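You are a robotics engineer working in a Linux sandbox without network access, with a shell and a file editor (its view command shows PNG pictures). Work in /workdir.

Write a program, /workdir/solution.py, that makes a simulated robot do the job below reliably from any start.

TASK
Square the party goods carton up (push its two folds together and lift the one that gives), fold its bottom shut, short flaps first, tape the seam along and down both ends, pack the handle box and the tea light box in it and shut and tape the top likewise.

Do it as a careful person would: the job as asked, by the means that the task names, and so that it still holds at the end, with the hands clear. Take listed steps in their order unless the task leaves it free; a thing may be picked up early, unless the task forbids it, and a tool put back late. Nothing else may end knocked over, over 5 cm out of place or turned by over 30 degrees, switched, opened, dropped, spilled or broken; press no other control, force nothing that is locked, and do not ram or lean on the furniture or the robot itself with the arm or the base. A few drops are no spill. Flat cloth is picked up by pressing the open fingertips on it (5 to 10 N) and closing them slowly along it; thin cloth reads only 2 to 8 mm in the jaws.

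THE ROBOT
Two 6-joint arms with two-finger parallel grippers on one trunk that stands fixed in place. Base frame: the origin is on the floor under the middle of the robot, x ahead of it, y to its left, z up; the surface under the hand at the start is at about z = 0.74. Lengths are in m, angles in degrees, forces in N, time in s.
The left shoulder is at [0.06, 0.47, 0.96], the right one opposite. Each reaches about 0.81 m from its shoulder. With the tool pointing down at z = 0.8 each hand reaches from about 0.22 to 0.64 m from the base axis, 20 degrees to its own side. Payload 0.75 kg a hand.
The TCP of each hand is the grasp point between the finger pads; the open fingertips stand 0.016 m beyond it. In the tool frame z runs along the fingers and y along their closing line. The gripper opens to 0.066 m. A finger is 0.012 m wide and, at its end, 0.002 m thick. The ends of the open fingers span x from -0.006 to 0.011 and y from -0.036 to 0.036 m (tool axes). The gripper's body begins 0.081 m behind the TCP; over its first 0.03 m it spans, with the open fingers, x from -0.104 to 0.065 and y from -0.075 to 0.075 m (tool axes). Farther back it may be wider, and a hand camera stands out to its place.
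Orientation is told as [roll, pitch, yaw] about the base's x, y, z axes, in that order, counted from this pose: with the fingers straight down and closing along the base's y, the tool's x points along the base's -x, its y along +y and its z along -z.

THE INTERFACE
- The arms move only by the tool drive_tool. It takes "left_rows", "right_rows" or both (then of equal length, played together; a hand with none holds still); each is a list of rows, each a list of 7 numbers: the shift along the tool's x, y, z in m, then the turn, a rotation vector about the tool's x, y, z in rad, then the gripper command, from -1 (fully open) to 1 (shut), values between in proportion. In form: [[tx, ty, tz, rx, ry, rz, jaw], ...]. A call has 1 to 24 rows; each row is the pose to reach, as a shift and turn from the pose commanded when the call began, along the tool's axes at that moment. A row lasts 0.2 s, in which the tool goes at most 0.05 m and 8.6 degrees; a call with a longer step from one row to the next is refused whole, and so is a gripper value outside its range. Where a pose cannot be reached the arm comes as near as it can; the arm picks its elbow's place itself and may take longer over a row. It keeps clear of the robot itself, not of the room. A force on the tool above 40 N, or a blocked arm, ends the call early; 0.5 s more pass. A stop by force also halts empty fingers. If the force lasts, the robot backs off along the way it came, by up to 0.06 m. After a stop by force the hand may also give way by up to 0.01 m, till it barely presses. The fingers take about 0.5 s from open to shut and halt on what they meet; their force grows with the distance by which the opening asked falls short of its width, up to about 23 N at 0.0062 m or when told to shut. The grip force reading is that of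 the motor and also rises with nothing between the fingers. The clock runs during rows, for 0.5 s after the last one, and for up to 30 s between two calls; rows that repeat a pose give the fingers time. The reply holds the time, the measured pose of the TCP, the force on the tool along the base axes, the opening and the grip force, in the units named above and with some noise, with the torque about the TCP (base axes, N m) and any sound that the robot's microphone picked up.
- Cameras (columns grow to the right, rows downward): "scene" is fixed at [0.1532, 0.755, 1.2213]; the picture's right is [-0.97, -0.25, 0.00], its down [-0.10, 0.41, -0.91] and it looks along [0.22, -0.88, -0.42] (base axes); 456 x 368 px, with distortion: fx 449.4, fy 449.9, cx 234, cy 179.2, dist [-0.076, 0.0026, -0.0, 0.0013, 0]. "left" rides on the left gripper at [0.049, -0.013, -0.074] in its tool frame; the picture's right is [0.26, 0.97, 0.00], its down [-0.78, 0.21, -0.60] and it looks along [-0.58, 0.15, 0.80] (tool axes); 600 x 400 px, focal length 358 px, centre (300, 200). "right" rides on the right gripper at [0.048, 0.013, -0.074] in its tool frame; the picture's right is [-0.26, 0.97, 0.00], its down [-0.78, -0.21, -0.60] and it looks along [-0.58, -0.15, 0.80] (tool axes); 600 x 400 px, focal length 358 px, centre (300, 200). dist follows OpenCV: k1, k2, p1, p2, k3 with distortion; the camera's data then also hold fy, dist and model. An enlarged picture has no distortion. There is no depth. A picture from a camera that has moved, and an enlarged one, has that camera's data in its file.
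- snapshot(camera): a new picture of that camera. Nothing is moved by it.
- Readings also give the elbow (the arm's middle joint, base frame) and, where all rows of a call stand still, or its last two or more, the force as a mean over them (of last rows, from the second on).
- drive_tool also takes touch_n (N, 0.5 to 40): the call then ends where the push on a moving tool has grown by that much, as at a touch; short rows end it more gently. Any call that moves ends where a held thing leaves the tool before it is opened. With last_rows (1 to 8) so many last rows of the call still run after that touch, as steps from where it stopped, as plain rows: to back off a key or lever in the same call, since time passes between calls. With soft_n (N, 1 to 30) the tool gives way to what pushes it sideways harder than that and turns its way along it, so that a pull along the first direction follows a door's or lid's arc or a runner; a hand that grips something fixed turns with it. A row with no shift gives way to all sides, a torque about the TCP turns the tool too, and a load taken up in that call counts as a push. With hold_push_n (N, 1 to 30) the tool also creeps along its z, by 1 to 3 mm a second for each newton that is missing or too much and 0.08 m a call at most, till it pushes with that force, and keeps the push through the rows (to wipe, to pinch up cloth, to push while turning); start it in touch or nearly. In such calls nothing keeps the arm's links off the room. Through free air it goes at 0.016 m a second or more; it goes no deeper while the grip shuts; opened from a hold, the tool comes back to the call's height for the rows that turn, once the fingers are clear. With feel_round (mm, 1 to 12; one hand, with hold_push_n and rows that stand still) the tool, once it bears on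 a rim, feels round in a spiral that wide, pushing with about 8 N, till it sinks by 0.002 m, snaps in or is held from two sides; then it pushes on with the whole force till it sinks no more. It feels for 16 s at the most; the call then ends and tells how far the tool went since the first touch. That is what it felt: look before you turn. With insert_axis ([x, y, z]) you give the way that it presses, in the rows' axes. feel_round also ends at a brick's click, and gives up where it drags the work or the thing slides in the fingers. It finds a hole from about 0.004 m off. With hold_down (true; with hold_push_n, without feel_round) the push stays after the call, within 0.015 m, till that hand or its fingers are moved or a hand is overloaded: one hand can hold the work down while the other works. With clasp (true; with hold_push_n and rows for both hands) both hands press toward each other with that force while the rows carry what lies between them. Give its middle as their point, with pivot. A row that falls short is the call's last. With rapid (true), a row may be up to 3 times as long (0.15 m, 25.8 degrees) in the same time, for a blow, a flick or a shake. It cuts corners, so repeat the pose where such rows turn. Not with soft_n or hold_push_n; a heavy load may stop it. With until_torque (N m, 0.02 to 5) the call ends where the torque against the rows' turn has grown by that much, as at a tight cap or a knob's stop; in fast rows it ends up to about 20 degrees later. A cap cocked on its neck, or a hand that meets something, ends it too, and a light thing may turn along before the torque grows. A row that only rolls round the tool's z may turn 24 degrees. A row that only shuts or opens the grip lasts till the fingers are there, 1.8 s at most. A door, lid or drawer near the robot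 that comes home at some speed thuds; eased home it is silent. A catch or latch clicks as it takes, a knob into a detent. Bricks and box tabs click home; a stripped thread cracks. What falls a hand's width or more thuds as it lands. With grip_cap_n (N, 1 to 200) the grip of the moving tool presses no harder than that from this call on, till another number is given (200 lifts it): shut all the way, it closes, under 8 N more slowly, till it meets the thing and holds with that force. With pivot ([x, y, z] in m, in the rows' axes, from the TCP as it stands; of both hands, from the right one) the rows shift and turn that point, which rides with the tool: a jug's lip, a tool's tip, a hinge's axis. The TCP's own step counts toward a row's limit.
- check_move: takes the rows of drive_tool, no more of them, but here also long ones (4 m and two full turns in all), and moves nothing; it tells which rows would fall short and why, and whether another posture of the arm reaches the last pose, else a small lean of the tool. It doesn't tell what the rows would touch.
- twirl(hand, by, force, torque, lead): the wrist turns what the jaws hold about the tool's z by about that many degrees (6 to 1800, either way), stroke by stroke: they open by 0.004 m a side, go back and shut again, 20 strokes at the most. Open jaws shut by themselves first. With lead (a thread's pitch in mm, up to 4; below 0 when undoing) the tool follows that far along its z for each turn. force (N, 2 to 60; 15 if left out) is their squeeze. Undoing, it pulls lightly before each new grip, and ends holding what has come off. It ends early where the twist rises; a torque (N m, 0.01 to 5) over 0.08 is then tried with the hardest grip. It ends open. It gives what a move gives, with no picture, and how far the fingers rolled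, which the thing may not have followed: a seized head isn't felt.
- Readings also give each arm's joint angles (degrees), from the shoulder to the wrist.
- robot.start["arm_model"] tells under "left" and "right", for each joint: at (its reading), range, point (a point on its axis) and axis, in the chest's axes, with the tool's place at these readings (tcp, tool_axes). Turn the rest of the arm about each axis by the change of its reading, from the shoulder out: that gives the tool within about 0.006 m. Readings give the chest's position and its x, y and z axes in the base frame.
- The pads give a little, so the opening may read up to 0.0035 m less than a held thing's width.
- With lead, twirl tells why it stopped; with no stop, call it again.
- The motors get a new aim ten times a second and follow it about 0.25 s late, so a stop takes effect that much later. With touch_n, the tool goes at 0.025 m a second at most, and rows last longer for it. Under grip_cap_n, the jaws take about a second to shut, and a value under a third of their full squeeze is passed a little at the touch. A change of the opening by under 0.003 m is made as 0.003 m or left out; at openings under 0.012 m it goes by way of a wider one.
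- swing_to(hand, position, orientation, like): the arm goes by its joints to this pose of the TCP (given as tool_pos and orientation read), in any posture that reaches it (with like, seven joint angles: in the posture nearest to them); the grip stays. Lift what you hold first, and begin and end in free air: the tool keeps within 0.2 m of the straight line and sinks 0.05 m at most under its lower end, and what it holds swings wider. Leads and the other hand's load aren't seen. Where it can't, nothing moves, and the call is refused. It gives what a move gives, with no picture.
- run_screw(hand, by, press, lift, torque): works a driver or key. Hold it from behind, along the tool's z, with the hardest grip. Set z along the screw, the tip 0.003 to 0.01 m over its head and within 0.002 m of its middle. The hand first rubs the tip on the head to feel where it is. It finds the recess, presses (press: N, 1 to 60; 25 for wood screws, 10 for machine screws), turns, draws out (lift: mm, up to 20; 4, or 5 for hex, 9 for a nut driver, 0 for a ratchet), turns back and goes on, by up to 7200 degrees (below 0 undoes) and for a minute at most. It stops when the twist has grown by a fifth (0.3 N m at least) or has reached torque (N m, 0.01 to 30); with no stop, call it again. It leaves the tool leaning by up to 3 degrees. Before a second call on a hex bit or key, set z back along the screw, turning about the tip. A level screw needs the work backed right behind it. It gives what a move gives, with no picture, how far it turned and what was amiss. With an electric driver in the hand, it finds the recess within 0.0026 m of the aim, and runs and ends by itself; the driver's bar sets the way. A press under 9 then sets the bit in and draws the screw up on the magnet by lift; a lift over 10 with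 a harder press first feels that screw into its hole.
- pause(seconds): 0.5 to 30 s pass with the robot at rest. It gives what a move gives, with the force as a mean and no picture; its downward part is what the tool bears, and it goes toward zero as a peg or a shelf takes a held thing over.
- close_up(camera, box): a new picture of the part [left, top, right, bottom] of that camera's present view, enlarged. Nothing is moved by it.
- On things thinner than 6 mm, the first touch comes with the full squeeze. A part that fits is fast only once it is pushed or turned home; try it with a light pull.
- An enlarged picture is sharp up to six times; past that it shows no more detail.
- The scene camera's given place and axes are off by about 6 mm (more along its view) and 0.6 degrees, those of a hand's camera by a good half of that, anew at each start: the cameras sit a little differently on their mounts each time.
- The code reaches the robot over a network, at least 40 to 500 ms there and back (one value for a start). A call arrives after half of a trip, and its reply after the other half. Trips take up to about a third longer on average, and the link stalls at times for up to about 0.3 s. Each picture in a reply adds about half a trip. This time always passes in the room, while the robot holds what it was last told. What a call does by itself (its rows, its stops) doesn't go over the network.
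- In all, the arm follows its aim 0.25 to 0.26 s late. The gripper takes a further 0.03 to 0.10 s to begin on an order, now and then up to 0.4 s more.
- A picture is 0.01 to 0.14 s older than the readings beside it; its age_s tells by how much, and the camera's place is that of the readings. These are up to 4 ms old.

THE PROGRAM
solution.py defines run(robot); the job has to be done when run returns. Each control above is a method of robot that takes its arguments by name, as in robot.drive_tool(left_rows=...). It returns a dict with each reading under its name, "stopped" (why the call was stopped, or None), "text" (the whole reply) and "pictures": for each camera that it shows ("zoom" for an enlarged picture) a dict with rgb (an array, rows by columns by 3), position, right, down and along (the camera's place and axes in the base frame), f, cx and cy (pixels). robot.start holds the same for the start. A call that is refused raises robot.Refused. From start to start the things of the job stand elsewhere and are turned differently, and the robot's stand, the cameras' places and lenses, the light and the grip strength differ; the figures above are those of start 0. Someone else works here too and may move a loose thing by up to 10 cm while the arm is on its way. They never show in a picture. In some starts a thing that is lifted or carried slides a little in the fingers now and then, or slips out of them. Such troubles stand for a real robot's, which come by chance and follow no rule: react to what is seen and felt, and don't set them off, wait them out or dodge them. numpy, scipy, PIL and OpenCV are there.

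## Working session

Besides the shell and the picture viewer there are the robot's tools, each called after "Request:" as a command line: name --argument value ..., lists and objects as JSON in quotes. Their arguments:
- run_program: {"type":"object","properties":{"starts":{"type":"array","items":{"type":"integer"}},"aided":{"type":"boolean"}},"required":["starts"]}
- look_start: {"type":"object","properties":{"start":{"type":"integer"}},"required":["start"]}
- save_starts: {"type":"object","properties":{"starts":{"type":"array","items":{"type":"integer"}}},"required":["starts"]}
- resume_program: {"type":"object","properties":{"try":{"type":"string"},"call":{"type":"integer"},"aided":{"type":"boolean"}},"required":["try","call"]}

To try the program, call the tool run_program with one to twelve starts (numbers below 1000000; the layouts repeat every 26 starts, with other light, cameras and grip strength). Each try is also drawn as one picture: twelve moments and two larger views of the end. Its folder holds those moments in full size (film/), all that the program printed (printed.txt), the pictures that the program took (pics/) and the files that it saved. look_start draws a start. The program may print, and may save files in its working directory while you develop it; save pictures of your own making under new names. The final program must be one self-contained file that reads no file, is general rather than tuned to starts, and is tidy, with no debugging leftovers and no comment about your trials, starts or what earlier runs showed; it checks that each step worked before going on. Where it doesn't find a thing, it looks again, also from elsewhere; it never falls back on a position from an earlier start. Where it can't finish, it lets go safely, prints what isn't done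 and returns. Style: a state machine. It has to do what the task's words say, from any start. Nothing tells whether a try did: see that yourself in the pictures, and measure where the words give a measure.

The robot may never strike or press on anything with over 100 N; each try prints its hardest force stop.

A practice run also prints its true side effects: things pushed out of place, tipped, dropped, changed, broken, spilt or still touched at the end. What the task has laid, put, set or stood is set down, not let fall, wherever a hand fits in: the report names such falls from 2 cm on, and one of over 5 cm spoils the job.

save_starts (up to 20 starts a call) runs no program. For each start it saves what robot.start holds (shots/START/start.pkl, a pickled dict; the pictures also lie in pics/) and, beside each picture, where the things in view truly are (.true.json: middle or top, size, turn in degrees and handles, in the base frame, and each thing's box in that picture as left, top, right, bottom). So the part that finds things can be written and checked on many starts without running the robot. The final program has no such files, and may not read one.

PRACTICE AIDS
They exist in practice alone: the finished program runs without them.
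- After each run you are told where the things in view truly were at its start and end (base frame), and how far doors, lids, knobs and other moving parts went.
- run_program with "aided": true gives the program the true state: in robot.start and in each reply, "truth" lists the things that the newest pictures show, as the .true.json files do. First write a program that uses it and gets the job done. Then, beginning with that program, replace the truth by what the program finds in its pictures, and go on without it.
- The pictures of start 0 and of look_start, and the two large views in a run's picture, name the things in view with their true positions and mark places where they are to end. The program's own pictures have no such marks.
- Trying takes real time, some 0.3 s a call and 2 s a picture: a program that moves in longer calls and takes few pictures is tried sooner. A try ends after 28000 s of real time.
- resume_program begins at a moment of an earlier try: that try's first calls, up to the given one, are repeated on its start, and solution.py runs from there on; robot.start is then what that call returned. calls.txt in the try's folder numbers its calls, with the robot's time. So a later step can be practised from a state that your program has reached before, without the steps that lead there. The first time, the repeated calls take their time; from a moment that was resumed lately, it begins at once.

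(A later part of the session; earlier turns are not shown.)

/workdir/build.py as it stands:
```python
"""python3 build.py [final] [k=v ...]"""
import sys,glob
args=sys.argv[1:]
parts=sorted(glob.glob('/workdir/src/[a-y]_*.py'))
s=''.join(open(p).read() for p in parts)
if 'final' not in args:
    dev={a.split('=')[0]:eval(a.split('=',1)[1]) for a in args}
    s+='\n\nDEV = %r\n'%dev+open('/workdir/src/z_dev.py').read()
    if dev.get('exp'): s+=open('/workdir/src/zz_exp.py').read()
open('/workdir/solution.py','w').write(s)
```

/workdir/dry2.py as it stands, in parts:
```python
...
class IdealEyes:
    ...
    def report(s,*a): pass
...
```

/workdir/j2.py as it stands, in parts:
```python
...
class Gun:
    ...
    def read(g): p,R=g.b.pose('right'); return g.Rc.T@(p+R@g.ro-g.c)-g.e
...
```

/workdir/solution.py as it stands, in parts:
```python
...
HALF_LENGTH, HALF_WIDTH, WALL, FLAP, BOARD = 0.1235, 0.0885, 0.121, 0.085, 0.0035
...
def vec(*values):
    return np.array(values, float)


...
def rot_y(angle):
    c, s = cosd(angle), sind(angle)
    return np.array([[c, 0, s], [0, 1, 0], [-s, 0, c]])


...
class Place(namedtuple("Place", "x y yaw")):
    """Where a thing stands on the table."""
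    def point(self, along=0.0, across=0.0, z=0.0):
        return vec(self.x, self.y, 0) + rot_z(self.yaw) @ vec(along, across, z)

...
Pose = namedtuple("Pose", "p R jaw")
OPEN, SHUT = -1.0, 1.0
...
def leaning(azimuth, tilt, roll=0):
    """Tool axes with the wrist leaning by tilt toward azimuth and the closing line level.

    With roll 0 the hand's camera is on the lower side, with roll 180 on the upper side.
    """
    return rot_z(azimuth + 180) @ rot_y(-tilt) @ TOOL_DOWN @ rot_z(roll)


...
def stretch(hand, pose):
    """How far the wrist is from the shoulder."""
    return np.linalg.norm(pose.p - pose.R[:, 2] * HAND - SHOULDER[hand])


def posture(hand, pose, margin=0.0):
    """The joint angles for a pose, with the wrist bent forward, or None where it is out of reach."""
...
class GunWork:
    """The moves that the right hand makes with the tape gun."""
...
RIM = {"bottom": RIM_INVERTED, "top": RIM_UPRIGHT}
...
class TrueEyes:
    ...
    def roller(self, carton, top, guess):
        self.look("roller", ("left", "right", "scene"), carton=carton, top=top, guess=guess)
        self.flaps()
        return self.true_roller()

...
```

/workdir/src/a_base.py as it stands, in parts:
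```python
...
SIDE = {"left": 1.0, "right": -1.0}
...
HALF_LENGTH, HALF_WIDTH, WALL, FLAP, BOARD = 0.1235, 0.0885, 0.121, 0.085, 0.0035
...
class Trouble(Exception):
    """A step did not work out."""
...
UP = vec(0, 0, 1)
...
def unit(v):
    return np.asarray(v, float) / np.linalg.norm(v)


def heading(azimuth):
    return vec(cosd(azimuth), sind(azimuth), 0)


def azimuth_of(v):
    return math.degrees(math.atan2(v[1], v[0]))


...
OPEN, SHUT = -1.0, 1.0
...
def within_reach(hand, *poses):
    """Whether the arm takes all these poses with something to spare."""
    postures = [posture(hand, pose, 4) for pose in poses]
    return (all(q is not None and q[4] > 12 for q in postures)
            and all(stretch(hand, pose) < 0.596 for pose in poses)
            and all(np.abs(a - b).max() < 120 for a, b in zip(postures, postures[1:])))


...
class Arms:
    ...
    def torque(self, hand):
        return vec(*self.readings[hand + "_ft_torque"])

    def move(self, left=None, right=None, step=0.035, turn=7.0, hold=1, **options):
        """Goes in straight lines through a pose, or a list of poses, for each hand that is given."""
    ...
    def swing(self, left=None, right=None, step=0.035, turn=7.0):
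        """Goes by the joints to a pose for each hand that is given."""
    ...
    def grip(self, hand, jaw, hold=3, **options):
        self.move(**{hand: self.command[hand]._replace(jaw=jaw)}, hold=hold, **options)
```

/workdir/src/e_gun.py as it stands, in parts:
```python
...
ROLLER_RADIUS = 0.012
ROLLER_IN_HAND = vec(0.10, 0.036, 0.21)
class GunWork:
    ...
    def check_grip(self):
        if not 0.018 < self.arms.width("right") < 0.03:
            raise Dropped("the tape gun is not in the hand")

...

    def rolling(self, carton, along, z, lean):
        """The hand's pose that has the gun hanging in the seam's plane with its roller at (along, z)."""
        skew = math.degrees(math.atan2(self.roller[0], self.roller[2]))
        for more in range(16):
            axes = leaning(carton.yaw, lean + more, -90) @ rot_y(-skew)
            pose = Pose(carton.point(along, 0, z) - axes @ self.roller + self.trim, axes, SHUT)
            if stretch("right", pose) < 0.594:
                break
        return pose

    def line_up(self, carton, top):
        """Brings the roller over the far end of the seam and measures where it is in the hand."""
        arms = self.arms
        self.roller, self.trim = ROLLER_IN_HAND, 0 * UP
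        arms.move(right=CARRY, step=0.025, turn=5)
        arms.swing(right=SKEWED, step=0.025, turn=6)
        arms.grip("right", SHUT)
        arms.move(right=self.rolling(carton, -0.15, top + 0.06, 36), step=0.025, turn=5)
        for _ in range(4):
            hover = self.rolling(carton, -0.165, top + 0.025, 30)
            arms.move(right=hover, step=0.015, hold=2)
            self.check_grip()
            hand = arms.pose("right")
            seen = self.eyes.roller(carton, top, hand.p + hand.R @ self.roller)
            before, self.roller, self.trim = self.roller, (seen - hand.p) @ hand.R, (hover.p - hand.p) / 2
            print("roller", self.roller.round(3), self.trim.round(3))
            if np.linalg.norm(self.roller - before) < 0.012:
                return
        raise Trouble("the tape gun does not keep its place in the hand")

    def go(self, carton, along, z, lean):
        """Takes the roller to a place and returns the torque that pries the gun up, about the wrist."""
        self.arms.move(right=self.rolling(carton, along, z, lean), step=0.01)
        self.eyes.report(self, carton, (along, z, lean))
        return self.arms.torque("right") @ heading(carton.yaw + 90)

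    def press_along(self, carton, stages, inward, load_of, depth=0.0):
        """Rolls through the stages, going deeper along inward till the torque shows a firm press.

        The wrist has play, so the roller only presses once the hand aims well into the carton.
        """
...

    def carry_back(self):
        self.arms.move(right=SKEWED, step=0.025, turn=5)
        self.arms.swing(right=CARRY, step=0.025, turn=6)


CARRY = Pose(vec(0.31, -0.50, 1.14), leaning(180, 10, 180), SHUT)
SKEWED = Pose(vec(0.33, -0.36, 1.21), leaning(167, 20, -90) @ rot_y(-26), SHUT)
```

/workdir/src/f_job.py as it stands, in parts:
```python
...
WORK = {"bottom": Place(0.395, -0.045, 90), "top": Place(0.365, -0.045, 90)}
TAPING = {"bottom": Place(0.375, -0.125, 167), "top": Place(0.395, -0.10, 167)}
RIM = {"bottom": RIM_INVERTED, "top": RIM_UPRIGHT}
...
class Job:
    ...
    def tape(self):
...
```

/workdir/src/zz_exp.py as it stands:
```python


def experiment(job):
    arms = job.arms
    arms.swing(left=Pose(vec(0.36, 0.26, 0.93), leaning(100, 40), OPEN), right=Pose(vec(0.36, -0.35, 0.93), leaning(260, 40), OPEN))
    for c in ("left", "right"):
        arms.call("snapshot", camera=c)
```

View /workdir/view/a.png

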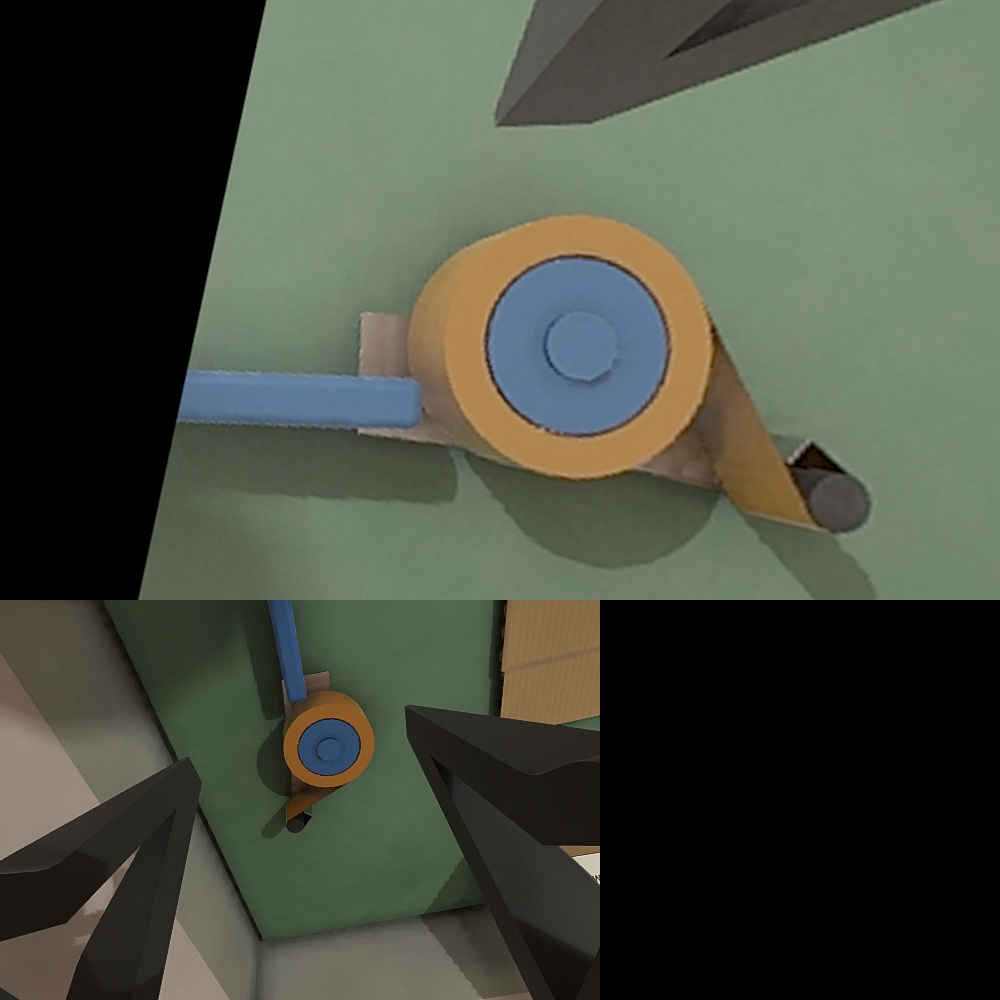

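```bash
cd /workdir; python3 build.py final; cat > /tmp/r1.py <<'E'
import sys; sys.path.insert(0,'/workdir')
from solution import *
np.set_printoptions(precision=3,suppress=True,linewidth=150)
g=GunWork(None,None); g.roller=vec(0.108,0.038,0.208)
def roll(carton,along,z,lean):
    skew = math.degrees(math.atan2(g.roller[0], g.roller[2]))
    axes = leaning(carton.yaw, lean, -90) @ rot_y(-skew)
    return Pose(carton.point(along, 0, z) - axes @ g.roller, axes, SHUT)
for end,places in (('bottom',[Place(0.375,-0.125,167),Place(0.36,-0.14,167),Place(0.35,-0.125,167),Place(0.36,-0.125,175)]),('top',[Place(0.395,-0.10,167),Place(0.385,-0.12,167)])):
    top=RIM[end]+BOARD
    for c in places:
        print(end,c)
        for lean in (12,6,0,-5):
            ps=[roll(c,a,top+z,lean) for a,z in ((-0.155,-0.05),(-0.10,-0.05),(-0.10,-0.005))]
            print('  ',lean,[round(stretch('right',p),3) for p in ps], posture('right',ps[1]))
        for a,z in ((0.164,-0.035),(0.11,-0.048),(0.19,0.07)):
            p=roll(c,a,top+z,66); print('   near',round(stretch('right',p),3),posture('right',p),p.p,p.p-p.R[:,2]*0.2)
E
python3 /tmp/r1.py
```

```text
bottom Place(x=0.375, y=-0.125, yaw=167)
   12 [np.float64(0.578), np.float64(0.548), np.float64(0.578)] [ 35.273  14.091  61.699  10.024  76.151 -44.634]
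   6 [np.float64(0.606), np.float64(0.573), np.float64(0.602)] [ 31.185  22.026  49.065  15.466  85.368 -45.306]
   0 [np.float64(0.633), np.float64(0.598), np.float64(0.625)] [ 27.615  33.44   30.068  20.651  97.32  -43.234]
   -5 [np.float64(0.655), np.float64(0.618), np.float64(0.644)] None
   near 0.459 [120.146  18.513  92.751 -65.377  94.156  36.305] [ 0.022 -0.043  1.045] [-0.157 -0.097  1.117]
   near 0.422 [114.447  13.502 103.044 -67.656  87.272  39.067] [ 0.074 -0.056  1.032] [-0.104 -0.109  1.104]
   near 0.52 [122.563  18.039  72.925 -67.838 104.487  18.408] [-0.004 -0.038  1.15 ] [-0.182 -0.091  1.222]
bottom Place(x=0.36, y=-0.14, yaw=167)
   12 [np.float64(0.562), np.float64(0.532), np.float64(0.563)] [ 34.761   9.366  68.362  10.36   74.333 -45.495]
   6 [np.float64(0.59), np.float64(0.557), np.float64(0.587)] [ 30.512  16.531  57.549  15.816  82.663 -46.738]
   0 [np.float64(0.617), np.float64(0.582), np.float64(0.61)] [ 26.831  25.429  43.894  20.74   92.133 -45.969]
   -5 [np.float64(0.639), np.float64(0.601), np.float64(0.628)] [ 24.163  36.53   25.464  25.134 102.933 -42.623]
   near 0.455 [122.9    17.643  94.089 -64.23   96.275  37.825] [ 0.007 -0.058  1.045] [-0.172 -0.112  1.117]
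   near 0.415 [117.368  12.341 104.75  -66.381  89.459  40.586] [ 0.059 -0.071  1.032] [-0.119 -0.124  1.104]
   near 0.517 [125.226  17.174  74.216 -67.389 106.787  19.871] [-0.019 -0.053  1.15 ] [-0.197 -0.106  1.222]
bottom Place(x=0.35, y=-0.125, yaw=167)
   12 [np.float64(0.561), np.float64(0.533), np.float64(0.564)] [ 37.332   9.527  68.14    9.107  73.967 -42.912]
   6 [np.float64(0.588), np.float64(0.557), np.float64(0.586)] [ 32.907  16.376  57.781  14.864  81.98  -44.517]
   0 [np.float64(0.614), np.float64(0.58), np.float64(0.608)] [ 29.052  24.849  44.85   20.013  91.057 -44.149]
   -5 [np.float64(0.635), np.float64(0.599), np.float64(0.626)] [ 26.247  34.89   28.481  24.41  100.907 -41.494]
   near 0.472 [122.932  20.844  89.112 -64.404  97.072  36.227] [-0.003 -0.043  1.045] [-0.182 -0.097  1.117]
   near 0.432 [117.647  15.349 100.286 -66.255  90.272  39.354] [ 0.049 -0.056  1.032] [-0.129 -0.109  1.104]
   near 0.533 [125.166  21.074  68.302 -67.971 107.497  17.897] [-0.029 -0.038  1.15 ] [-0.207 -0.091  1.222]
bottom Place(x=0.36, y=-0.125, yaw=175)
   12 [np.float64(0.584), np.float64(0.55), np.float64(0.58)] [ 35.929  14.565  61.01   13.445  77.812 -51.74 ]
   6 [np.float64(0.614), np.float64(0.578), np.float64(0.606)] [ 32.385  23.695  46.383  18.058  88.189 -51.164]
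   0 [np.float64(0.643), np.float64(0.605), np.float64(0.632)] [ 29.33   39.915  17.967  23.154 104.581 -46.277]
   -5 [np.float64(0.667), np.float64(0.627), np.float64(0.653)] None
   near 0.409 [127.635   9.203 106.458 -65.38   91.896  40.112] [-0.001 -0.093  1.045] [-0.171 -0.171  1.117]
   near 0.372 [120.991   4.603 115.527 -68.547  84.744  41.921] [ 0.053 -0.098  1.032] [-0.117 -0.176  1.104]
   near 0.474 [130.406   7.185  88.269 -66.862 102.612  22.608] [-0.027 -0.091  1.15 ] [-0.197 -0.169  1.222]
top Place(x=0.395, y=-0.1, yaw=167)
   12 [np.float64(0.561), np.float64(0.528), np.float64(0.553)] [ 36.394  18.695  69.956  10.307  63.296 -45.883]
   6 [np.float64(0.59), np.float64(0.555), np.float64(0.579)] [ 32.496  25.578  58.66   15.636  72.358 -47.633]
   0 [np.float64(0.619), np.float64(0.581), np.float64(0.604)] [ 29.052  34.505  43.984  20.175  82.799 -47.171]
   -5 [np.float64(0.643), np.float64(0.603), np.float64(0.625)] [ 26.514  47.011  21.98   23.999  95.68  -43.597]
   near 0.451 [116.294  27.284  95.058 -67.071  86.525  45.044] [ 0.042 -0.018  0.967] [-0.137 -0.072  1.039]
   near 0.417 [110.475  23.774 104.232 -70.85   80.051  48.641] [ 0.094 -0.031  0.954] [-0.084 -0.084  1.026]
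   near 0.496 [118.794  22.382  81.293 -66.452  96.077  28.821] [ 0.016 -0.013  1.072] [-0.162 -0.066  1.144]
top Place(x=0.385, y=-0.12, yaw=167)
   12 [np.float64(0.544), np.float64(0.511), np.float64(0.537)] [ 35.049  14.485  76.174  11.2    61.574 -47.796]
   6 [np.float64(0.574), np.float64(0.538), np.float64(0.563)] [ 31.073  21.001  65.895  16.457  70.195 -49.848]
   0 [np.float64(0.603), np.float64(0.565), np.float64(0.588)] [ 27.591  28.943  53.471  20.839  79.628 -49.928]
   -5 [np.float64(0.627), np.float64(0.588), np.float64(0.609)] [ 25.042  37.5    39.646  24.247  88.81  -48.217]
   near 0.438 [118.663  25.217  98.658 -65.887  87.733  47.245] [ 0.032 -0.038  0.967] [-0.147 -0.092  1.039]
   near 0.403 [112.836  21.592 108.012 -69.72   81.244  50.793] [ 0.084 -0.051  0.954] [-0.094 -0.104  1.026]
   near 0.485 [121.143  20.027  84.981 -65.613  97.616  30.978] [ 0.006 -0.033  1.072] [-0.172 -0.086  1.144]
```

```bash
cd /workdir; cat dry2.py; python3 - <<'E'
s=open('src/e_gun.py').read()
old=s[s.index("    def rolling(self"):s.index("    def carry_back")]
new='''    def rolling(self, carton, along, z, lean):
        """The hand's pose that has the gun hanging in the seam's plane with its roller at (along, z).

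        The lean is that of the line from the roller up to the grip, toward the near end.
        """
        skew = math.degrees(math.atan2(self.roller[0], self.roller[2]))
        offset = math.degrees(math.asin(unit(self.roller)[1]))
        for more in range(16):
            axes = leaning(carton.yaw, lean + offset + more, -90) @ rot_y(-skew)
            pose = Pose(carton.point(along, 0, z) - axes @ self.roller + self.trim, axes, SHUT)
            if stretch("right", pose) < 0.596:
                break
        return pose

    def line_up(self, carton, top):
        """Brings the roller over the far end of the seam and measures where it is in the hand."""
        arms = self.arms
        self.roller, self.trim = ROLLER_IN_HAND, 0 * UP
        arms.move(right=CARRY, step=0.025, turn=5)
        arms.swing(right=SKEWED, step=0.025, turn=6)
        arms.grip("right", SHUT)
        arms.move(right=self.rolling(carton, -0.15, top + 0.06, 27), step=0.025, turn=5)
        for _ in range(4):
            hover = self.rolling(carton, -0.165, top + 0.025, 21)
            arms.move(right=hover, step=0.015, hold=2)
            self.check_grip()
            hand = arms.pose("right")
            seen = self.eyes.roller(carton, top, hand.p + hand.R @ self.roller)
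            before, self.roller, self.trim = self.roller, (seen - hand.p) @ hand.R, (hover.p - hand.p) / 2
            print("roller", self.roller.round(3), self.trim.round(3))
            if np.linalg.norm(self.roller - before) < 0.012:
                return
        raise Trouble("the tape gun does not keep its place in the hand")

    def go(self, carton, along, z, lean):
        """Takes the roller to a place and returns the torque that pries the gun up, about the wrist."""
        self.arms.move(right=self.rolling(carton, along, z, lean), step=0.01)
        self.eyes.report(self, carton, (along, z, lean))
        return self.arms.torque("right") @ heading(carton.yaw + 90)

    def press_along(self, carton, stages, inward, load_of, depth=0.0):
        """Rolls through the stages, going deeper along inward till the torque shows a firm press.

        The wrist has play, so the roller only presses once the hand aims well into the carton.
        """
        for along, z, lean in stages:
            for _ in range(5):
                load = load_of(self.go(carton, along + depth * inward[0], z + depth * inward[1], lean))
                depth = min(depth + np.clip(0.012 * (0.9 - load), -0.008, 0.008), 0.035)
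                if load > 0.45:
                    break
        return depth

    @staticmethod
    def on_top(top, along, lean):
        return along, top + ROLLER_RADIUS - 0.02 - 0.0008 * (lean - 19), lean

    def tape_far_end(self, carton, top):
        """Rolls up the far wall, over its edge and along the first part of the seam.

        Down the wall the gun has to hang plumb, or its side plate keeps the roller off.
        """
        wall = -HALF_LENGTH - ROLLER_RADIUS
        self.go(carton, wall - 0.03, top - 0.02, 11)
        self.go(carton, wall - 0.02, top - 0.048, 3)
        climb = [(wall + 0.038, top + z, lean) for z, lean in ((-0.048, -5), (-0.028, -2), (-0.005, 5))]
        depth = self.press_along(carton, climb, (1, 0), float)
        self.go(carton, wall + 0.034 + depth, top + 0.012, 12)
        self.go(carton, wall + 0.05 + depth, top + 0.002, 16)
        self.depth = self.press_along(carton, [self.on_top(top, -0.06, 18), self.on_top(top, -0.035, 19)],
                                      (0, -1), float)

    def tape_middle(self, carton, top):
        stages = [self.on_top(top, along, 19 + 38 * (along + 0.035) / 0.175) for along in np.linspace(-0.01, 0.14, 7)]
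        self.depth = self.press_along(carton, stages, (0, -1), float, self.depth)

    def tape_near_end(self, carton, top):
        """Rolls on till the gun drops off the near edge, then down the near wall, and breaks the tape."""
        wall = HALF_LENGTH + ROLLER_RADIUS
        for along in np.arange(0.148, 0.21, 0.008):
            if self.go(carton, *self.on_top(top - self.depth, along, 57)) < -0.1:
                break
        else:
            raise Trouble("the roller does not come to the carton's near edge")
        hanging = self.go(carton, along - 0.005, top - 0.003, 57)
        descent = [(along - 0.05, top + z, 57) for z in (-0.003, -0.025, -0.048)]
        self.press_along(carton, descent, (-1, 0), lambda torque: 1.2 * (hanging - torque))
        self.go(carton, along, top - 0.045, 57)
        self.go(carton, wall + 0.055, top + 0.07, 46)
        self.arms.move(right=self.rolling(carton, 0.05, top + 0.1, 36), step=0.025, turn=5)

'''
open('src/e_gun.py','w').write(s.replace(old,new))
s=open('src/f_job.py').read()
s=s.replace('"bottom": Place(0.375, -0.125, 167), "top": Place(0.395, -0.10, 167)','"bottom": Place(0.365, -0.125, 167), "top": Place(0.39, -0.11, 167)')
open('src/f_job.py','w').write(s)
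E
python3 build.py; python3 dry2.py 7 | tail -30
```

```text
"""kinematic dry run of the job with ideal results: python3 dry2.py START..."""
import sys,os,pickle,io,contextlib,runpy
os.environ['DRY']='1'
import lay
from lib import q7
G=runpy.run_path('/workdir/solution.py'); G=G['run'].__globals__
globals().update({k:v for k,v in G.items() if not k.startswith('__')})
class Fake:
    class Refused(Exception): pass
    def __init__(s,n):
        d=pickle.load(open(f'/workdir/shots/{n}/start.pkl','rb')); s.start=d
        a=Arms(s); s.cmd=dict(a.command); s.q={h:posture(h,s.cmd[h]) for h in HANDS}; s.t=0; s.warn=set()
    def rep(s):
        r={'stopped':None,'text':'','time_s':s.t}
        for h in HANDS:
            r.update({h+'_tool_pos':list(s.cmd[h].p),h+'_orientation':list(Rotation.from_matrix(s.cmd[h].R@TOOL_DOWN).as_euler('xyz',degrees=True)),h+'_wrist_force':[0,0,0],h+'_ft_torque':[0,-0.9 if s.cmd[h].p[0]>0.05 or s.cmd[h].p[2]>1.1 else 0.5,0],h+'_width':0.003,h+'_joint angles':q7(s.q[h])})
        return r
    def drive_tool(s,**k):
        import traceback
        where=[(f.name,f.lineno) for f in traceback.extract_stack() if f.filename.endswith('solution.py') and f.name not in('run','drive','move','call','_counted','both','swing')]
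        for h in HANDS:
            rows=k.get(h+'_rows')
            if not rows: continue
            p0,R0,_=s.cmd[h]
            for r in rows:
                pose=Pose(p0+R0@vec(*r[:3]),R0@turned(r[3:6]),r[6]); q=posture(h,pose)
                if q is None: s.warn.add(f'UNREACH {h} {where} {posture(h,pose,-99)}'); continue
                if q[4]<10 or np.abs(q-s.q[h]).max()>30: s.warn.add(f'JUMP/SING {h} {where}')
                if stretch(h,pose)>0.6 or posture(h,pose,2) is None: s.warn.add(f'tight {h} {where}')
                s.q[h]=q
            s.cmd[h]=pose
        s.t+=0.2*len(rows or k['left_rows'])+0.7
        return s.rep()
    def __getattr__(s,n): return lambda **k: s.rep()
class IdealEyes:
    def __init__(s,arms): s.arms=arms; T=lay.things(N); s.T=T; s.b={n:Place(*T[n]['centre'][:2],T[n]['yaw']) for n in BOX_SIZES}; t=T.get('carton',dict(centre=(0.4,-0.2),yaw=-90)); s.c=Place(*t['centre'][:2],t['yaw']+180); W.append(s)
    def gun(s):
        g=s.T.get('blue tape gun',dict(handles=[[0.35,-0.62]],yaw=5)); return Place(*Place(*g['handles'][0][:2],g['yaw']).point(0.13,0.0265)[:2],g['yaw'])
    def gun_below(s,p): return p
    def boxes(s,n): return dict(s.b)
    def box_below(s,n,p): return p
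    def blank(s,p): return s.c
    def lying(s,p): return Place(*p.point(-0.024)[:2],p.yaw)
    def tipped(s,p): return p
    def standing(s,p,e): return p
    def roller(s,c,top,g): return g
    def report(s,*a): pass
W=[]
G['Eyes']=IdealEyes
_put=BoxWork.put
def put(s,name,place,*a): _put(s,name,place,*a); W[-1].b[name]=place
BoxWork.put=put
_drag=CartonWork.drag
def drag(s,a,b,g):
    ok=_drag(s,a,b,g)
    if ok: W[-1].c=b
    return ok
CartonWork.drag=drag
BoxWork.check_grip=GunWork.check_grip=CartonWork.check_clasp=lambda *a:None
G['DEV'].pop('resume',None); G['DEV'].pop('states',None)
seen=set()
for N in [int(a) for a in sys.argv[1:] if a!='v']:
    f=Fake(N); buf=io.StringIO()
    with contextlib.redirect_stdout(buf): run(f)
    L=buf.getvalue().splitlines()
    print(N,'t=%.0f'%f.t,[l for l in L if l.startswith('==')][-1],*[l for l in L if 'TROUBLE' in l or 'v' in sys.argv],sep='\n   ' if 'v' in sys.argv else ' ')
    for w in sorted(f.warn-seen): print('    ',w)
    seen|=f.warn
7 t=683 == [278] finish t=674
```

```bash
cd /workdir; python3 build.py "resume=('065',71)"
```

```text
(no output)
```

Request:
resume_program --try "065_start7" --call 71 --aided true

```text
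start 7: the program ran to its end; ended at 793 s after 367 calls; force stops 0; side effects: none; picture: runs/067_start7/film.png
truly, at the start (base frame, m): party goods carton middle [0.387, -0.025, 0.742], turned -90.0 degrees; handle box middle [0.359, 0.245, 0.759], turned -70.0 degrees; party goods carton inside top [0.332, -0.025, 0.828], turned -90.0 degrees; tea light box middle [0.573, 0.256, 0.758], turned 177.0 degrees; party goods carton left bottom flap middle [0.287, 0.011, 0.749], turned to 0.0 degrees (shut 90.0, open 0.0); party goods carton front bottom flap middle [0.283, -0.025, 0.742], turned to 0.0 degrees (shut 90.0, open 0.0); party goods carton back bottom flap middle [0.282, -0.194, 0.752], turned to 0.0 degrees (shut 90.0, open 0.0); party goods carton left wall middle [0.387, 0.01, 0.749], turned to 2.0 degrees (shut 90.0, open 0.0); party goods carton back wall middle [0.386, -0.195, 0.752], turned to 178.0 degrees (shut 90.0, open 0.0); party goods carton left top flap middle [0.487, 0.009, 0.749], turned to 0.0 degrees (shut 90.0, open 0.0); party goods carton front top flap middle [0.491, -0.026, 0.742], turned to 0.0 degrees (shut 90.0, open 0.0); party goods carton back top flap middle [0.49, -0.196, 0.752], turned to 0.0 degrees (shut 90.0, open 0.0)
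truly, at the end (base frame, m): party goods carton middle [0.382, -0.199, 0.802], turned 172.0 degrees; party goods carton front top flap middle [0.388, -0.157, 0.863], turned to 90.2 degrees (shut 90.0, open 0.0); party goods carton right top flap middle [0.314, -0.1, 0.859], turned to 90.3 degrees (shut 90.0, open 0.0); party goods carton left top flap middle [0.47, -0.126, 0.859], turned to 90.4 degrees (shut 90.0, open 0.0); party goods carton back top flap middle [0.395, -0.069, 0.863], turned to 90.3 degrees (shut 90.0, open 0.0)
truly, parts that move: party goods carton left bottom flap turns from 90 (shut) to 0 (open) degrees: 0 at the start, 0 to 152.5 on the way, 89.8 at the end; party goods carton front bottom flap turns from 90 (shut) to 0 (open) degrees: 0 at the start, -2.1 to 90.1 on the way, 90 at the end; party goods carton back bottom flap turns from 90 (shut) to 0 (open) degrees: 0 at the start, -1.4 to 90.4 on the way, 90 at the end; party goods carton left wall turns from 90 (shut) to 0 (open) degrees: 2 at the start, 2 to 93.3 on the way, 87.9 at the end; party goods carton back wall turns from 90 (shut) to 0 (open) degrees: 178 at the start, 86.8 to 178 on the way, 92.1 at the end; party goods carton left top flap turns from 90 (shut) to 0 (open) degrees: 0 at the start, 0 to 148.4 on the way, 90.4 at the end; party goods carton front top flap turns from 90 (shut) to 0 (open) degrees: 0 at the start, -0.6 to 90.3 on the way, 90.2 at the end; party goods carton back top flap turns from 90 (shut) to 0 (open) degrees: 0 at the start, -4.3 to 90.3 on the way, 90.3 at the end
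92 fbf=90 ftf=90 lbf=90 ltf=90 lw=88 rbf=90 rtf=90 rw=88
roller [0.023 0.041 0.23 ] [0.001 0.001 0.002]
[368] (-166, 851, 11) true [-159   -2  850] read [-161    0  849] T-0.04 w21.8  C [ 3 -2]
[370] (-156, 823, 3) true [-150   -4  824] read [-151   -1  822] T-0.01 w21.8  C [ 3 -2]
[372] (-98, 823, -5) true [-134    0  813] read [-108    7  812] T0.67 w22.9  rip C [ 3 -2]
[374] (-95, 843, -2) true [-134    6  829] read [-108   11  828] T0.72 w22.9  rip C [ 3 -2]
[376] (-93, 866, 5) true [-134    5  856] read [-107   12  852] T0.58 w22.9  C [ 3 -2]
[378] (-93, 884, 12) true [-112   -2  878] read [-92   1 874] T-0.13 w22.7  rip C [ 3 -2]
[380] (-77, 874, 16) true [-99   2 877] read [-80   1 873] T0.16 w22.4  C [ 3 -2]
[382] (-60, 864, 18) true [-94   1 878] read [-67   0 869] T0.40 w22.9  rip C [ 3 -2]
[384] (-60, 858, 18) true [-94   1 877] read [-67  -1 868] T0.45 w22.9  C [ 3 -2]
[386] (-35, 852, 19) true [-76   1 877] read [-49  -2 867] T1.03 w22.9  rip C [ 3 -2]
[393] (-10, 849, 24) true [-53   1 877] read [-24  -3 863] T1.16 w23.1  rip C [ 3 -2]
[395] (15, 848, 30) true [-27   3 878] read [  5  -4 860] T0.83 w23.1  rip C [ 3 -2]
[397] (40, 843, 35) true [  2   2 876] read [ 32  -5 856] T0.64 w23.1  rip C [ 3 -2]
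[399] (65, 836, 41) true [ 24   3 876] read [ 54  -3 851] T1.15 w23.1  rip C [ 3 -2]
[401] (90, 834, 46) true [ 48   5 877] read [ 78  -3 848] T1.18 w23.1  rip C [ 3 -2]
[403] (115, 833, 52) true [ 78   5 877] read [106  -1 845] T0.76 w23.1  rip C [ 3 -2]
[405] (140, 827, 57) true [106   2 876] read [130  -3 843] T1.26 w23.1  rip C [ 3 -2]
[407] (148, 831, 57) true [115   5 876] read [140  -2 843] T0.78 w23.1  C [ 3 -2]
[409] (156, 831, 57) true [125   5 877] read [149  -3 843] T0.68 w22.9  C [ 3 -2]
[411] (164, 831, 57) true [158  10 825] read [162   1 832] T-0.50 w22.9  C [ 3 -2]
[413] (159, 868, 57) true [156  12 847] read [158   3 856] T-0.68 w22.9  C [ 3 -2]
[415] (114, 868, 57) true [131  11 847] read [133   0 856] T-1.17 w22.9  rip C [ 1 -1]
[417] (110, 846, 57) true [130   4 836] read [133  -5 844] T-1.07 w23.1  rip C [ 1 -1]
[419] (105, 823, 57) true [128   3 813] read [131  -8 821] T-1.22 w23.1  rip C [ 0 -2]
[421] (164, 826, 57) true [160  10 819] read [162   1 828] T-0.49 w22.9  C [ 0 -2]
[423] (190, 942, 46) true [195  12 919] read [192   2 930] T-0.53 w22.9  snap C [ 0 -2]
== [425] return_gun t=753
== [433] finish t=783
    C [0.382, -0.199, 0.802] 172.0 90 bbf=90 btf=90 bw=92 fbf=90 ftf=90 lbf=90 ltf=90 lw=88 rbf=90 rtf=90 rw=88
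```

```bash
cd /workdir; grep -v "true \[" runs/067_start7/printed.txt; grep -A10 "^roller" runs/067_start7/printed.txt | head -12; ls runs/067_start7/pics | tail -3
```

```text
== [72] turn_for_taping t=154
    C [0.287, -0.042, 0.886] -88.0 90 bbf=-1 btf=0 bw=92 fbf=-1 ftf=0 lbf=106 ltf=0 lw=88 rbf=106 rtf=-0 rw=88
flap 0.0026
== [85] turn_for_taping t=178
    C [0.325, -0.218, 0.886] -11.0 90 bbf=-1 btf=0 bw=92 fbf=-1 ftf=1 lbf=101 ltf=0 lw=88 rbf=100 rtf=-0 rw=88
flap 0.0026
== [96] turn_for_taping t=195
    C [0.339, -0.211, 0.886] -11.0 90 bbf=-1 btf=0 bw=92 fbf=-0 ftf=1 lbf=95 ltf=0 lw=88 rbf=96 rtf=-0 rw=88
== [100] fold_long_flaps t=199
== [109] take_gun t=222
== [122] tape t=251
    C [0.342, -0.216, 0.886] -8.0 90 bbf=90 btf=-3 bw=92 fbf=89 ftf=4 lbf=93 ltf=0 lw=88 rbf=94 rtf=-0 rw=88
roller [0.14  0.039 0.184] [0.001 0.001 0.002]
    C [0.342, -0.216, 0.886] -8.0 90 bbf=90 btf=-3 bw=92 fbf=89 ftf=4 lbf=93 ltf=0 lw=88 rbf=94 rtf=-0 rw=88
roller [0.138 0.039 0.184] [-0.002 -0.001  0.008]
== [191] return_gun t=336
== [199] turn_over t=366
    C [0.35, -0.218, 0.886] -6.0 90 bbf=90 btf=-2 bw=92 fbf=90 ftf=0 lbf=93 ltf=0 lw=88 rbf=94 rtf=-0 rw=88
span -0.0079
span -0.006
== [214] turn_back t=406
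    C [0.353, -0.213, 0.803] 170.0 90 bbf=90 btf=-0 bw=92 fbf=90 ftf=0 lbf=93 ltf=-0 lw=88 rbf=94 rtf=0 rw=88
flap 0.0026
== [226] turn_back t=428
    C [0.278, -0.051, 0.803] 92.0 90 bbf=90 btf=-0 bw=92 fbf=90 ftf=1 lbf=93 ltf=-0 lw=88 rbf=94 rtf=0 rw=88
== [230] pack t=431
    C [0.278, -0.051, 0.803] 92.0 90 bbf=90 btf=-0 bw=92 fbf=90 ftf=1 lbf=93 ltf=-0 lw=88 rbf=94 rtf=0 rw=88
pack handle box -0.001305553941455928 [-0.0138 -0.0314  0.781 ]
== [265] pack t=480
    C [0.279, -0.052, 0.803] 92.0 90 bbf=90 btf=-0 bw=92 fbf=90 ftf=1 lbf=93 ltf=-0 lw=88 rbf=93 rtf=0 rw=88
pack tea light box 0.012076571485193255 [-0.0132  0.0198  0.7931]
== [303] fold_short_flaps t=534
    C [0.286, -0.057, 0.802] 92.0 90 bbf=90 btf=-0 bw=92 fbf=90 ftf=1 lbf=90 ltf=-0 lw=88 rbf=90 rtf=0 rw=88
== [314] turn_for_taping t=585
    C [0.284, -0.058, 0.802] 92.0 90 bbf=90 btf=-0 bw=92 fbf=90 ftf=0 lbf=90 ltf=93 lw=88 rbf=90 rtf=93 rw=88
flap 0.0026
== [326] turn_for_taping t=608
    C [0.366, -0.199, 0.802] 167.0 90 bbf=90 btf=-0 bw=92 fbf=90 ftf=0 lbf=90 ltf=92 lw=88 rbf=90 rtf=93 rw=88
== [330] fold_long_flaps t=612
== [339] take_gun t=635
== [353] tape t=665
    C [0.368, -0.197, 0.802] 168.0 90 bbf=90 btf=90 bw=92 fbf=90 ftf=90 lbf=90 ltf=90 lw=88 rbf=90 rtf=90 rw=88
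roller [0.022 0.041 0.23 ] [0.001 0.001 0.003]
    C [0.368, -0.197, 0.802] 168.0 90 bbf=90 btf=90 bw=92 fbf=90 ftf=90 lbf=90 ltf=90 lw=88 rbf=90 rtf=90 rw=88
roller [0.023 0.041 0.23 ] [0.001 0.001 0.002]
== [425] return_gun t=753
== [433] finish t=783
    C [0.382, -0.199, 0.802] 172.0 90 bbf=90 btf=90 bw=92 fbf=90 ftf=90 lbf=90 ltf=90 lw=88 rbf=90 rtf=90 rw=88
roller [0.14  0.039 0.184] [0.001 0.001 0.002]
    C [0.342, -0.216, 0.886] -8.0 90 bbf=90 btf=-3 bw=92 fbf=89 ftf=4 lbf=93 ltf=0 lw=88 rbf=94 rtf=-0 rw=88
roller [0.138 0.039 0.184] [-0.002 -0.001  0.008]
[137] (-166, 929, 11) true [-157    2  932] read [-158    3  930] T-0.06 w21.8  C [0 4]
[139] (-156, 901, 3) true [-147    2  907] read [-147    5  903] T0.03 w21.8  C [0 4]
[141] (-98, 901, -5) true [-135    6  905] read [-112   15  903] T0.89 w22.9  rip C [0 4]
[143] (-97, 921, -2) true [-137    7  912] read [-113   15  909] T0.59 w22.9  C [0 4]
[145] (-94, 944, 5) true [-137    7  942] read [-113   15  938] T0.45 w22.9  rip C [0 4]
[147] (-92, 961, 12) true [-105   -2  963] read [-94   2 960] T-0.10 w22.2  rip C [0 4]
[149] (-76, 951, 16) true [-97  -1 962] read [-83   2 960] T0.15 w22.0  rip C [0 4]
[151] (-60, 942, 18) true [-88   3 961] read [-70   2 957] T0.46 w22.4  C [0 4]
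[153] (-35, 936, 19) true [-73   4 961] read [-46   2 952] T0.50 w23.1  rip C [0 4]
484_right.png
485_scene.json
485_scene.png
```

View /workdir/runs/067_start7/film.png

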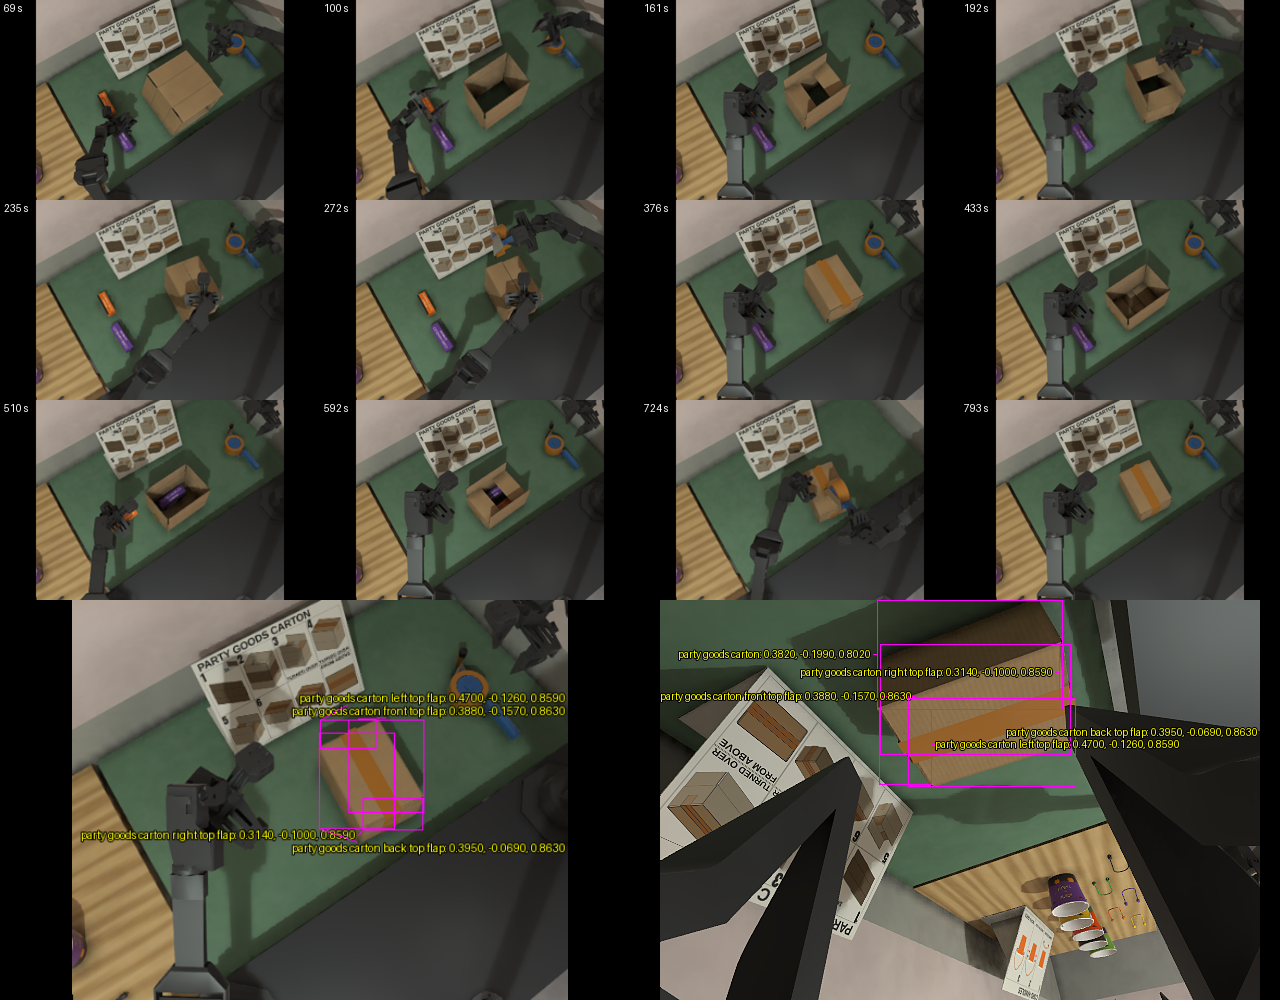

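```bash
cd /workdir; ls -l --time-style=full-iso runs/067_start7/at_072* runs/067_start7/at_433*; python3 - <<'E'
import pickle,numpy as np
np.set_printoptions(precision=2,suppress=True,linewidth=170)
for n in range(26):
    d=pickle.load(open(f'shots/{n}/start.pkl','rb')); P=d['pictures']
    s=P['scene']; l=P['left']
    print(n,np.array(s['position']),np.array(s['along']),s['rgb'].shape,round(s['f']),s.get('model'),np.array(s.get('dist',[0]))[:2],'|',l['rgb'].shape,round(l['f']),l.get('model'),P['right'].get('model'))
print(s.keys())
E
cat > /tmp/r2.py <<'E'
import sys; sys.path.insert(0,'/workdir')
exec(open('/workdir/src/a_base.py').read())
np.set_printoptions(precision=3,suppress=True,linewidth=150)
def view(hand,target,az,tilt,dist):
    s=SIDE[hand]; sight=unit(vec(-0.58,0.15*s,0.80)-0.14*vec(-0.78,0.21*s,-0.60))
    R=leaning(az,tilt)
    return Pose(target-dist*R@sight-R@vec(0.049,-0.013*s,-0.074),R,OPEN), R@sight
for hand,azs in (('left',(90,100,110,120,130)),('right',(270,260,250,240,230))):
  for az in azs:
    for tilt in (5,15):
      for dist in (0.5,0.58):
        T=[vec(0.395,-0.045,0.88),vec(0.365,-0.125,0.88),vec(0.39,-0.11,0.82),vec(0.39,-0.17,0.75),vec(0.53,-0.38,0.75),vec(0.27,-0.08,0.75),vec(0.27,-0.38,0.75),vec(0.53,-0.08,0.75)]
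        r=[view(hand,t,az,tilt,dist) for t in T]
        print(hand,az,tilt,dist,''.join('X' if within_reach(hand,p) else '.' for p,_ in r),r[0][0].p,round(azimuth_of(-r[0][1])),round(math.degrees(math.acos(-r[0][1][2]))))
E
python3 /tmp/r2.py
```

```text
-rw-r--r-- 1 agent agent 4933 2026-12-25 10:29:18.865193326 +0000 runs/067_start7/at_072_turn_for_taping.pkl
-rw-r--r-- 1 agent agent 5212 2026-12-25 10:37:33.542751275 +0000 runs/067_start7/at_433_finish.pkl
0 [0.15 0.76 1.22] [ 0.22 -0.88 -0.42] (368, 456, 3) 449 radial [-0.08  0.  ] | (400, 600, 3) 358 None None
1 [0.21 0.11 1.76] [ 0.14 -0.27 -0.95] (368, 456, 3) 335 radial [-0.08  0.  ] | (400, 600, 3) 358 None None
2 [ 0.18 -0.06  1.72] [ 0.25 -0.13 -0.96] (368, 456, 3) 319 radial [-0.08  0.  ] | (400, 600, 3) 358 None None
3 [-0.21  0.47  1.17] [ 0.68 -0.65 -0.34] (368, 456, 3) 469 radial [-0.08  0.  ] | (400, 600, 3) 358 None None
4 [-0.04  1.11  1.25] [ 0.49 -0.82 -0.29] (368, 456, 3) 449 radial [-0.08  0.  ] | (400, 600, 3) 358 None None
5 [-0.27  1.19  1.46] [ 0.41 -0.84 -0.37] (368, 456, 3) 469 radial [-0.08  0.  ] | (400, 600, 3) 358 None None
6 [ 0.16 -0.04  1.82] [ 0.14  0.12 -0.98] (368, 456, 3) 376 radial [-0.08  0.  ] | (400, 600, 3) 358 None None
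7 [0.03 0.27 2.03] [ 0.29 -0.19 -0.94] (368, 456, 3) 469 radial [-0.08  0.  ] | (400, 600, 3) 358 None None
8 [ 0.21 -0.12  1.78] [ 0.2  -0.   -0.98] (368, 456, 3) 377 radial [-0.08  0.  ] | (400, 600, 3) 358 None None
9 [ 0.18 -0.38  1.79] [ 0.15  0.19 -0.97] (368, 456, 3) 364 radial [-0.08  0.  ] | (400, 600, 3) 358 None None
10 [-0.17  0.48  1.15] [ 0.61 -0.72 -0.33] (368, 456, 3) 469 radial [-0.08  0.  ] | (400, 600, 3) 358 None None
11 [0.24 0.12 1.73] [ 0.18 -0.25 -0.95] (368, 456, 3) 368 radial [-0.08  0.  ] | (400, 600, 3) 358 None None
12 [ 0.18 -0.16  1.81] [ 0.18  0.09 -0.98] (368, 456, 3) 371 radial [-0.08  0.  ] | (400, 600, 3) 358 None None
13 [0.29 0.02 1.79] [ 0.13 -0.01 -0.99] (368, 456, 3) 373 radial [-0.08  0.  ] | (400, 600, 3) 358 None None
14 [0.22 0.14 1.78] [ 0.18 -0.09 -0.98] (368, 456, 3) 365 radial [-0.08  0.  ] | (400, 600, 3) 358 None None
15 [ 0.15 -0.22  1.79] [ 0.14  0.11 -0.98] (368, 456, 3) 366 radial [-0.08  0.  ] | (400, 600, 3) 358 None None
16 [-0.11  0.12  2.11] [ 0.4  -0.17 -0.9 ] (368, 456, 3) 469 radial [-0.08  0.  ] | (400, 600, 3) 358 None None
17 [0.19 0.1  1.74] [ 0.21 -0.09 -0.97] (368, 456, 3) 327 radial [-0.08  0.  ] | (400, 600, 3) 358 None None
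18 [0.03 0.07 1.72] [ 0.28  0.01 -0.96] (368, 456, 3) 376 radial [-0.08  0.  ] | (400, 600, 3) 358 None None
19 [0.18 0.06 1.86] [ 0.21 -0.02 -0.98] (368, 456, 3) 350 radial [-0.08  0.  ] | (400, 600, 3) 358 None None
20 [-0.06  0.1   2.09] [ 0.32 -0.11 -0.94] (368, 456, 3) 469 radial [-0.08  0.  ] | (400, 600, 3) 358 None None
21 [ 0.11 -0.16  1.74] [ 0.34  0.12 -0.93] (368, 456, 3) 394 radial [-0.08  0.  ] | (400, 600, 3) 358 None None
22 [-0.17  0.97  1.84] [ 0.37 -0.65 -0.66] (368, 456, 3) 469 radial [-0.08  0.  ] | (400, 600, 3) 358 None None
23 [0.03 0.08 1.95] [ 0.32  0.03 -0.95] (368, 456, 3) 334 radial [-0.08  0.  ] | (400, 600, 3) 358 None None
24 [ 0.14 -0.12  1.82] [ 0.19  0.1  -0.98] (368, 456, 3) 322 radial [-0.08  0.  ] | (400, 600, 3) 358 None None
25 [-0.19  0.51  1.18] [ 0.65 -0.66 -0.37] (368, 456, 3) 469 radial [-0.08  0.  ] | (400, 600, 3) 358 None None
dict_keys(['position', 'right', 'down', 'along', 'f', 'cx', 'cy', 'fy', 'dist', 'model', 'age_s', 'rgb'])
left 90 5 0.5 .....X.. [0.348 0.17  1.227] 102 34
left 90 5 0.58 .....X.. [0.339 0.214 1.293] 102 34
left 90 15 0.5 XXXX.X.X [0.348 0.227 1.184] 100 43
left 90 15 0.58 XXXX.X.X [0.339 0.282 1.242] 100 43
left 100 5 0.5 ..XX.X.. [0.312 0.159 1.227] 112 34
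left 100 5 0.58 .....X.. [0.295 0.2   1.293] 112 34
left 100 15 0.5 XXXX.X.X [0.302 0.215 1.184] 110 43
left 100 15 0.58 XXXX.X.X [0.283 0.267 1.242] 110 43
left 110 5 0.5 ..XX.X.X [0.277 0.141 1.227] 122 34
left 110 5 0.58 ...X.X.. [0.254 0.179 1.293] 122 34
left 110 15 0.5 XXXX.X.X [0.258 0.195 1.184] 120 43
left 110 15 0.58 XXXX.X.X [0.23  0.243 1.242] 120 43
left 120 5 0.5 .....X.X [0.247 0.118 1.227] 132 34
left 120 5 0.58 .....X.. [0.217 0.151 1.293] 132 34
left 120 15 0.5 XXXX.X.X [0.218 0.167 1.184] 130 43
left 120 15 0.58 XXXX.X.X [0.183 0.21  1.242] 130 43
left 130 5 0.5 .....X.X [0.221 0.09  1.227] 142 34
left 130 5 0.58 .....X.. [0.186 0.117 1.293] 142 34
left 130 15 0.5 XXXX.X.X [0.184 0.134 1.184] 140 43
left 130 15 0.58 XXXX.X.X [0.142 0.169 1.242] 140 43
right 270 5 0.5 .XXXXXXX [ 0.348 -0.26   1.227] -102 34
right 270 5 0.58 ...X.XXX [ 0.339 -0.304  1.293] -102 34
right 270 15 0.5 XXXXXXXX [ 0.348 -0.317  1.184] -100 43
right 270 15 0.58 X.XX.XXX [ 0.339 -0.372  1.242] -100 43
right 260 5 0.5 XXXXXXXX [ 0.312 -0.249  1.227] -112 34
right 260 5 0.58 ..XXXXXX [ 0.295 -0.29   1.293] -112 34
right 260 15 0.5 XXXXXXXX [ 0.302 -0.305  1.184] -110 43
right 260 15 0.58 X.XXXXXX [ 0.283 -0.357  1.242] -110 43
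right 250 5 0.5 XXXXXXXX [ 0.277 -0.231  1.227] -122 34
right 250 5 0.58 ..XXXXXX [ 0.254 -0.269  1.293] -122 34
right 250 15 0.5 XXXXXXXX [ 0.258 -0.285  1.184] -120 43
right 250 15 0.58 XXXXXXXX [ 0.23  -0.333  1.242] -120 43
right 240 5 0.5 XXXXXXXX [ 0.247 -0.208  1.227] -132 34
right 240 5 0.58 ..XXXXXX [ 0.217 -0.241  1.293] -132 34
right 240 15 0.5 XXXXXXXX [ 0.218 -0.257  1.184] -130 43
right 240 15 0.58 XXXXXXXX [ 0.183 -0.3    1.242] -130 43
right 230 5 0.5 XXXXXXXX [ 0.221 -0.18   1.227] -142 34
right 230 5 0.58 ..XXXX.X [ 0.186 -0.207  1.293] -142 34
right 230 15 0.5 XXXXXXXX [ 0.184 -0.224  1.184] -140 43
right 230 15 0.58 XXXXXXXX [ 0.142 -0.259  1.242] -140 43
```

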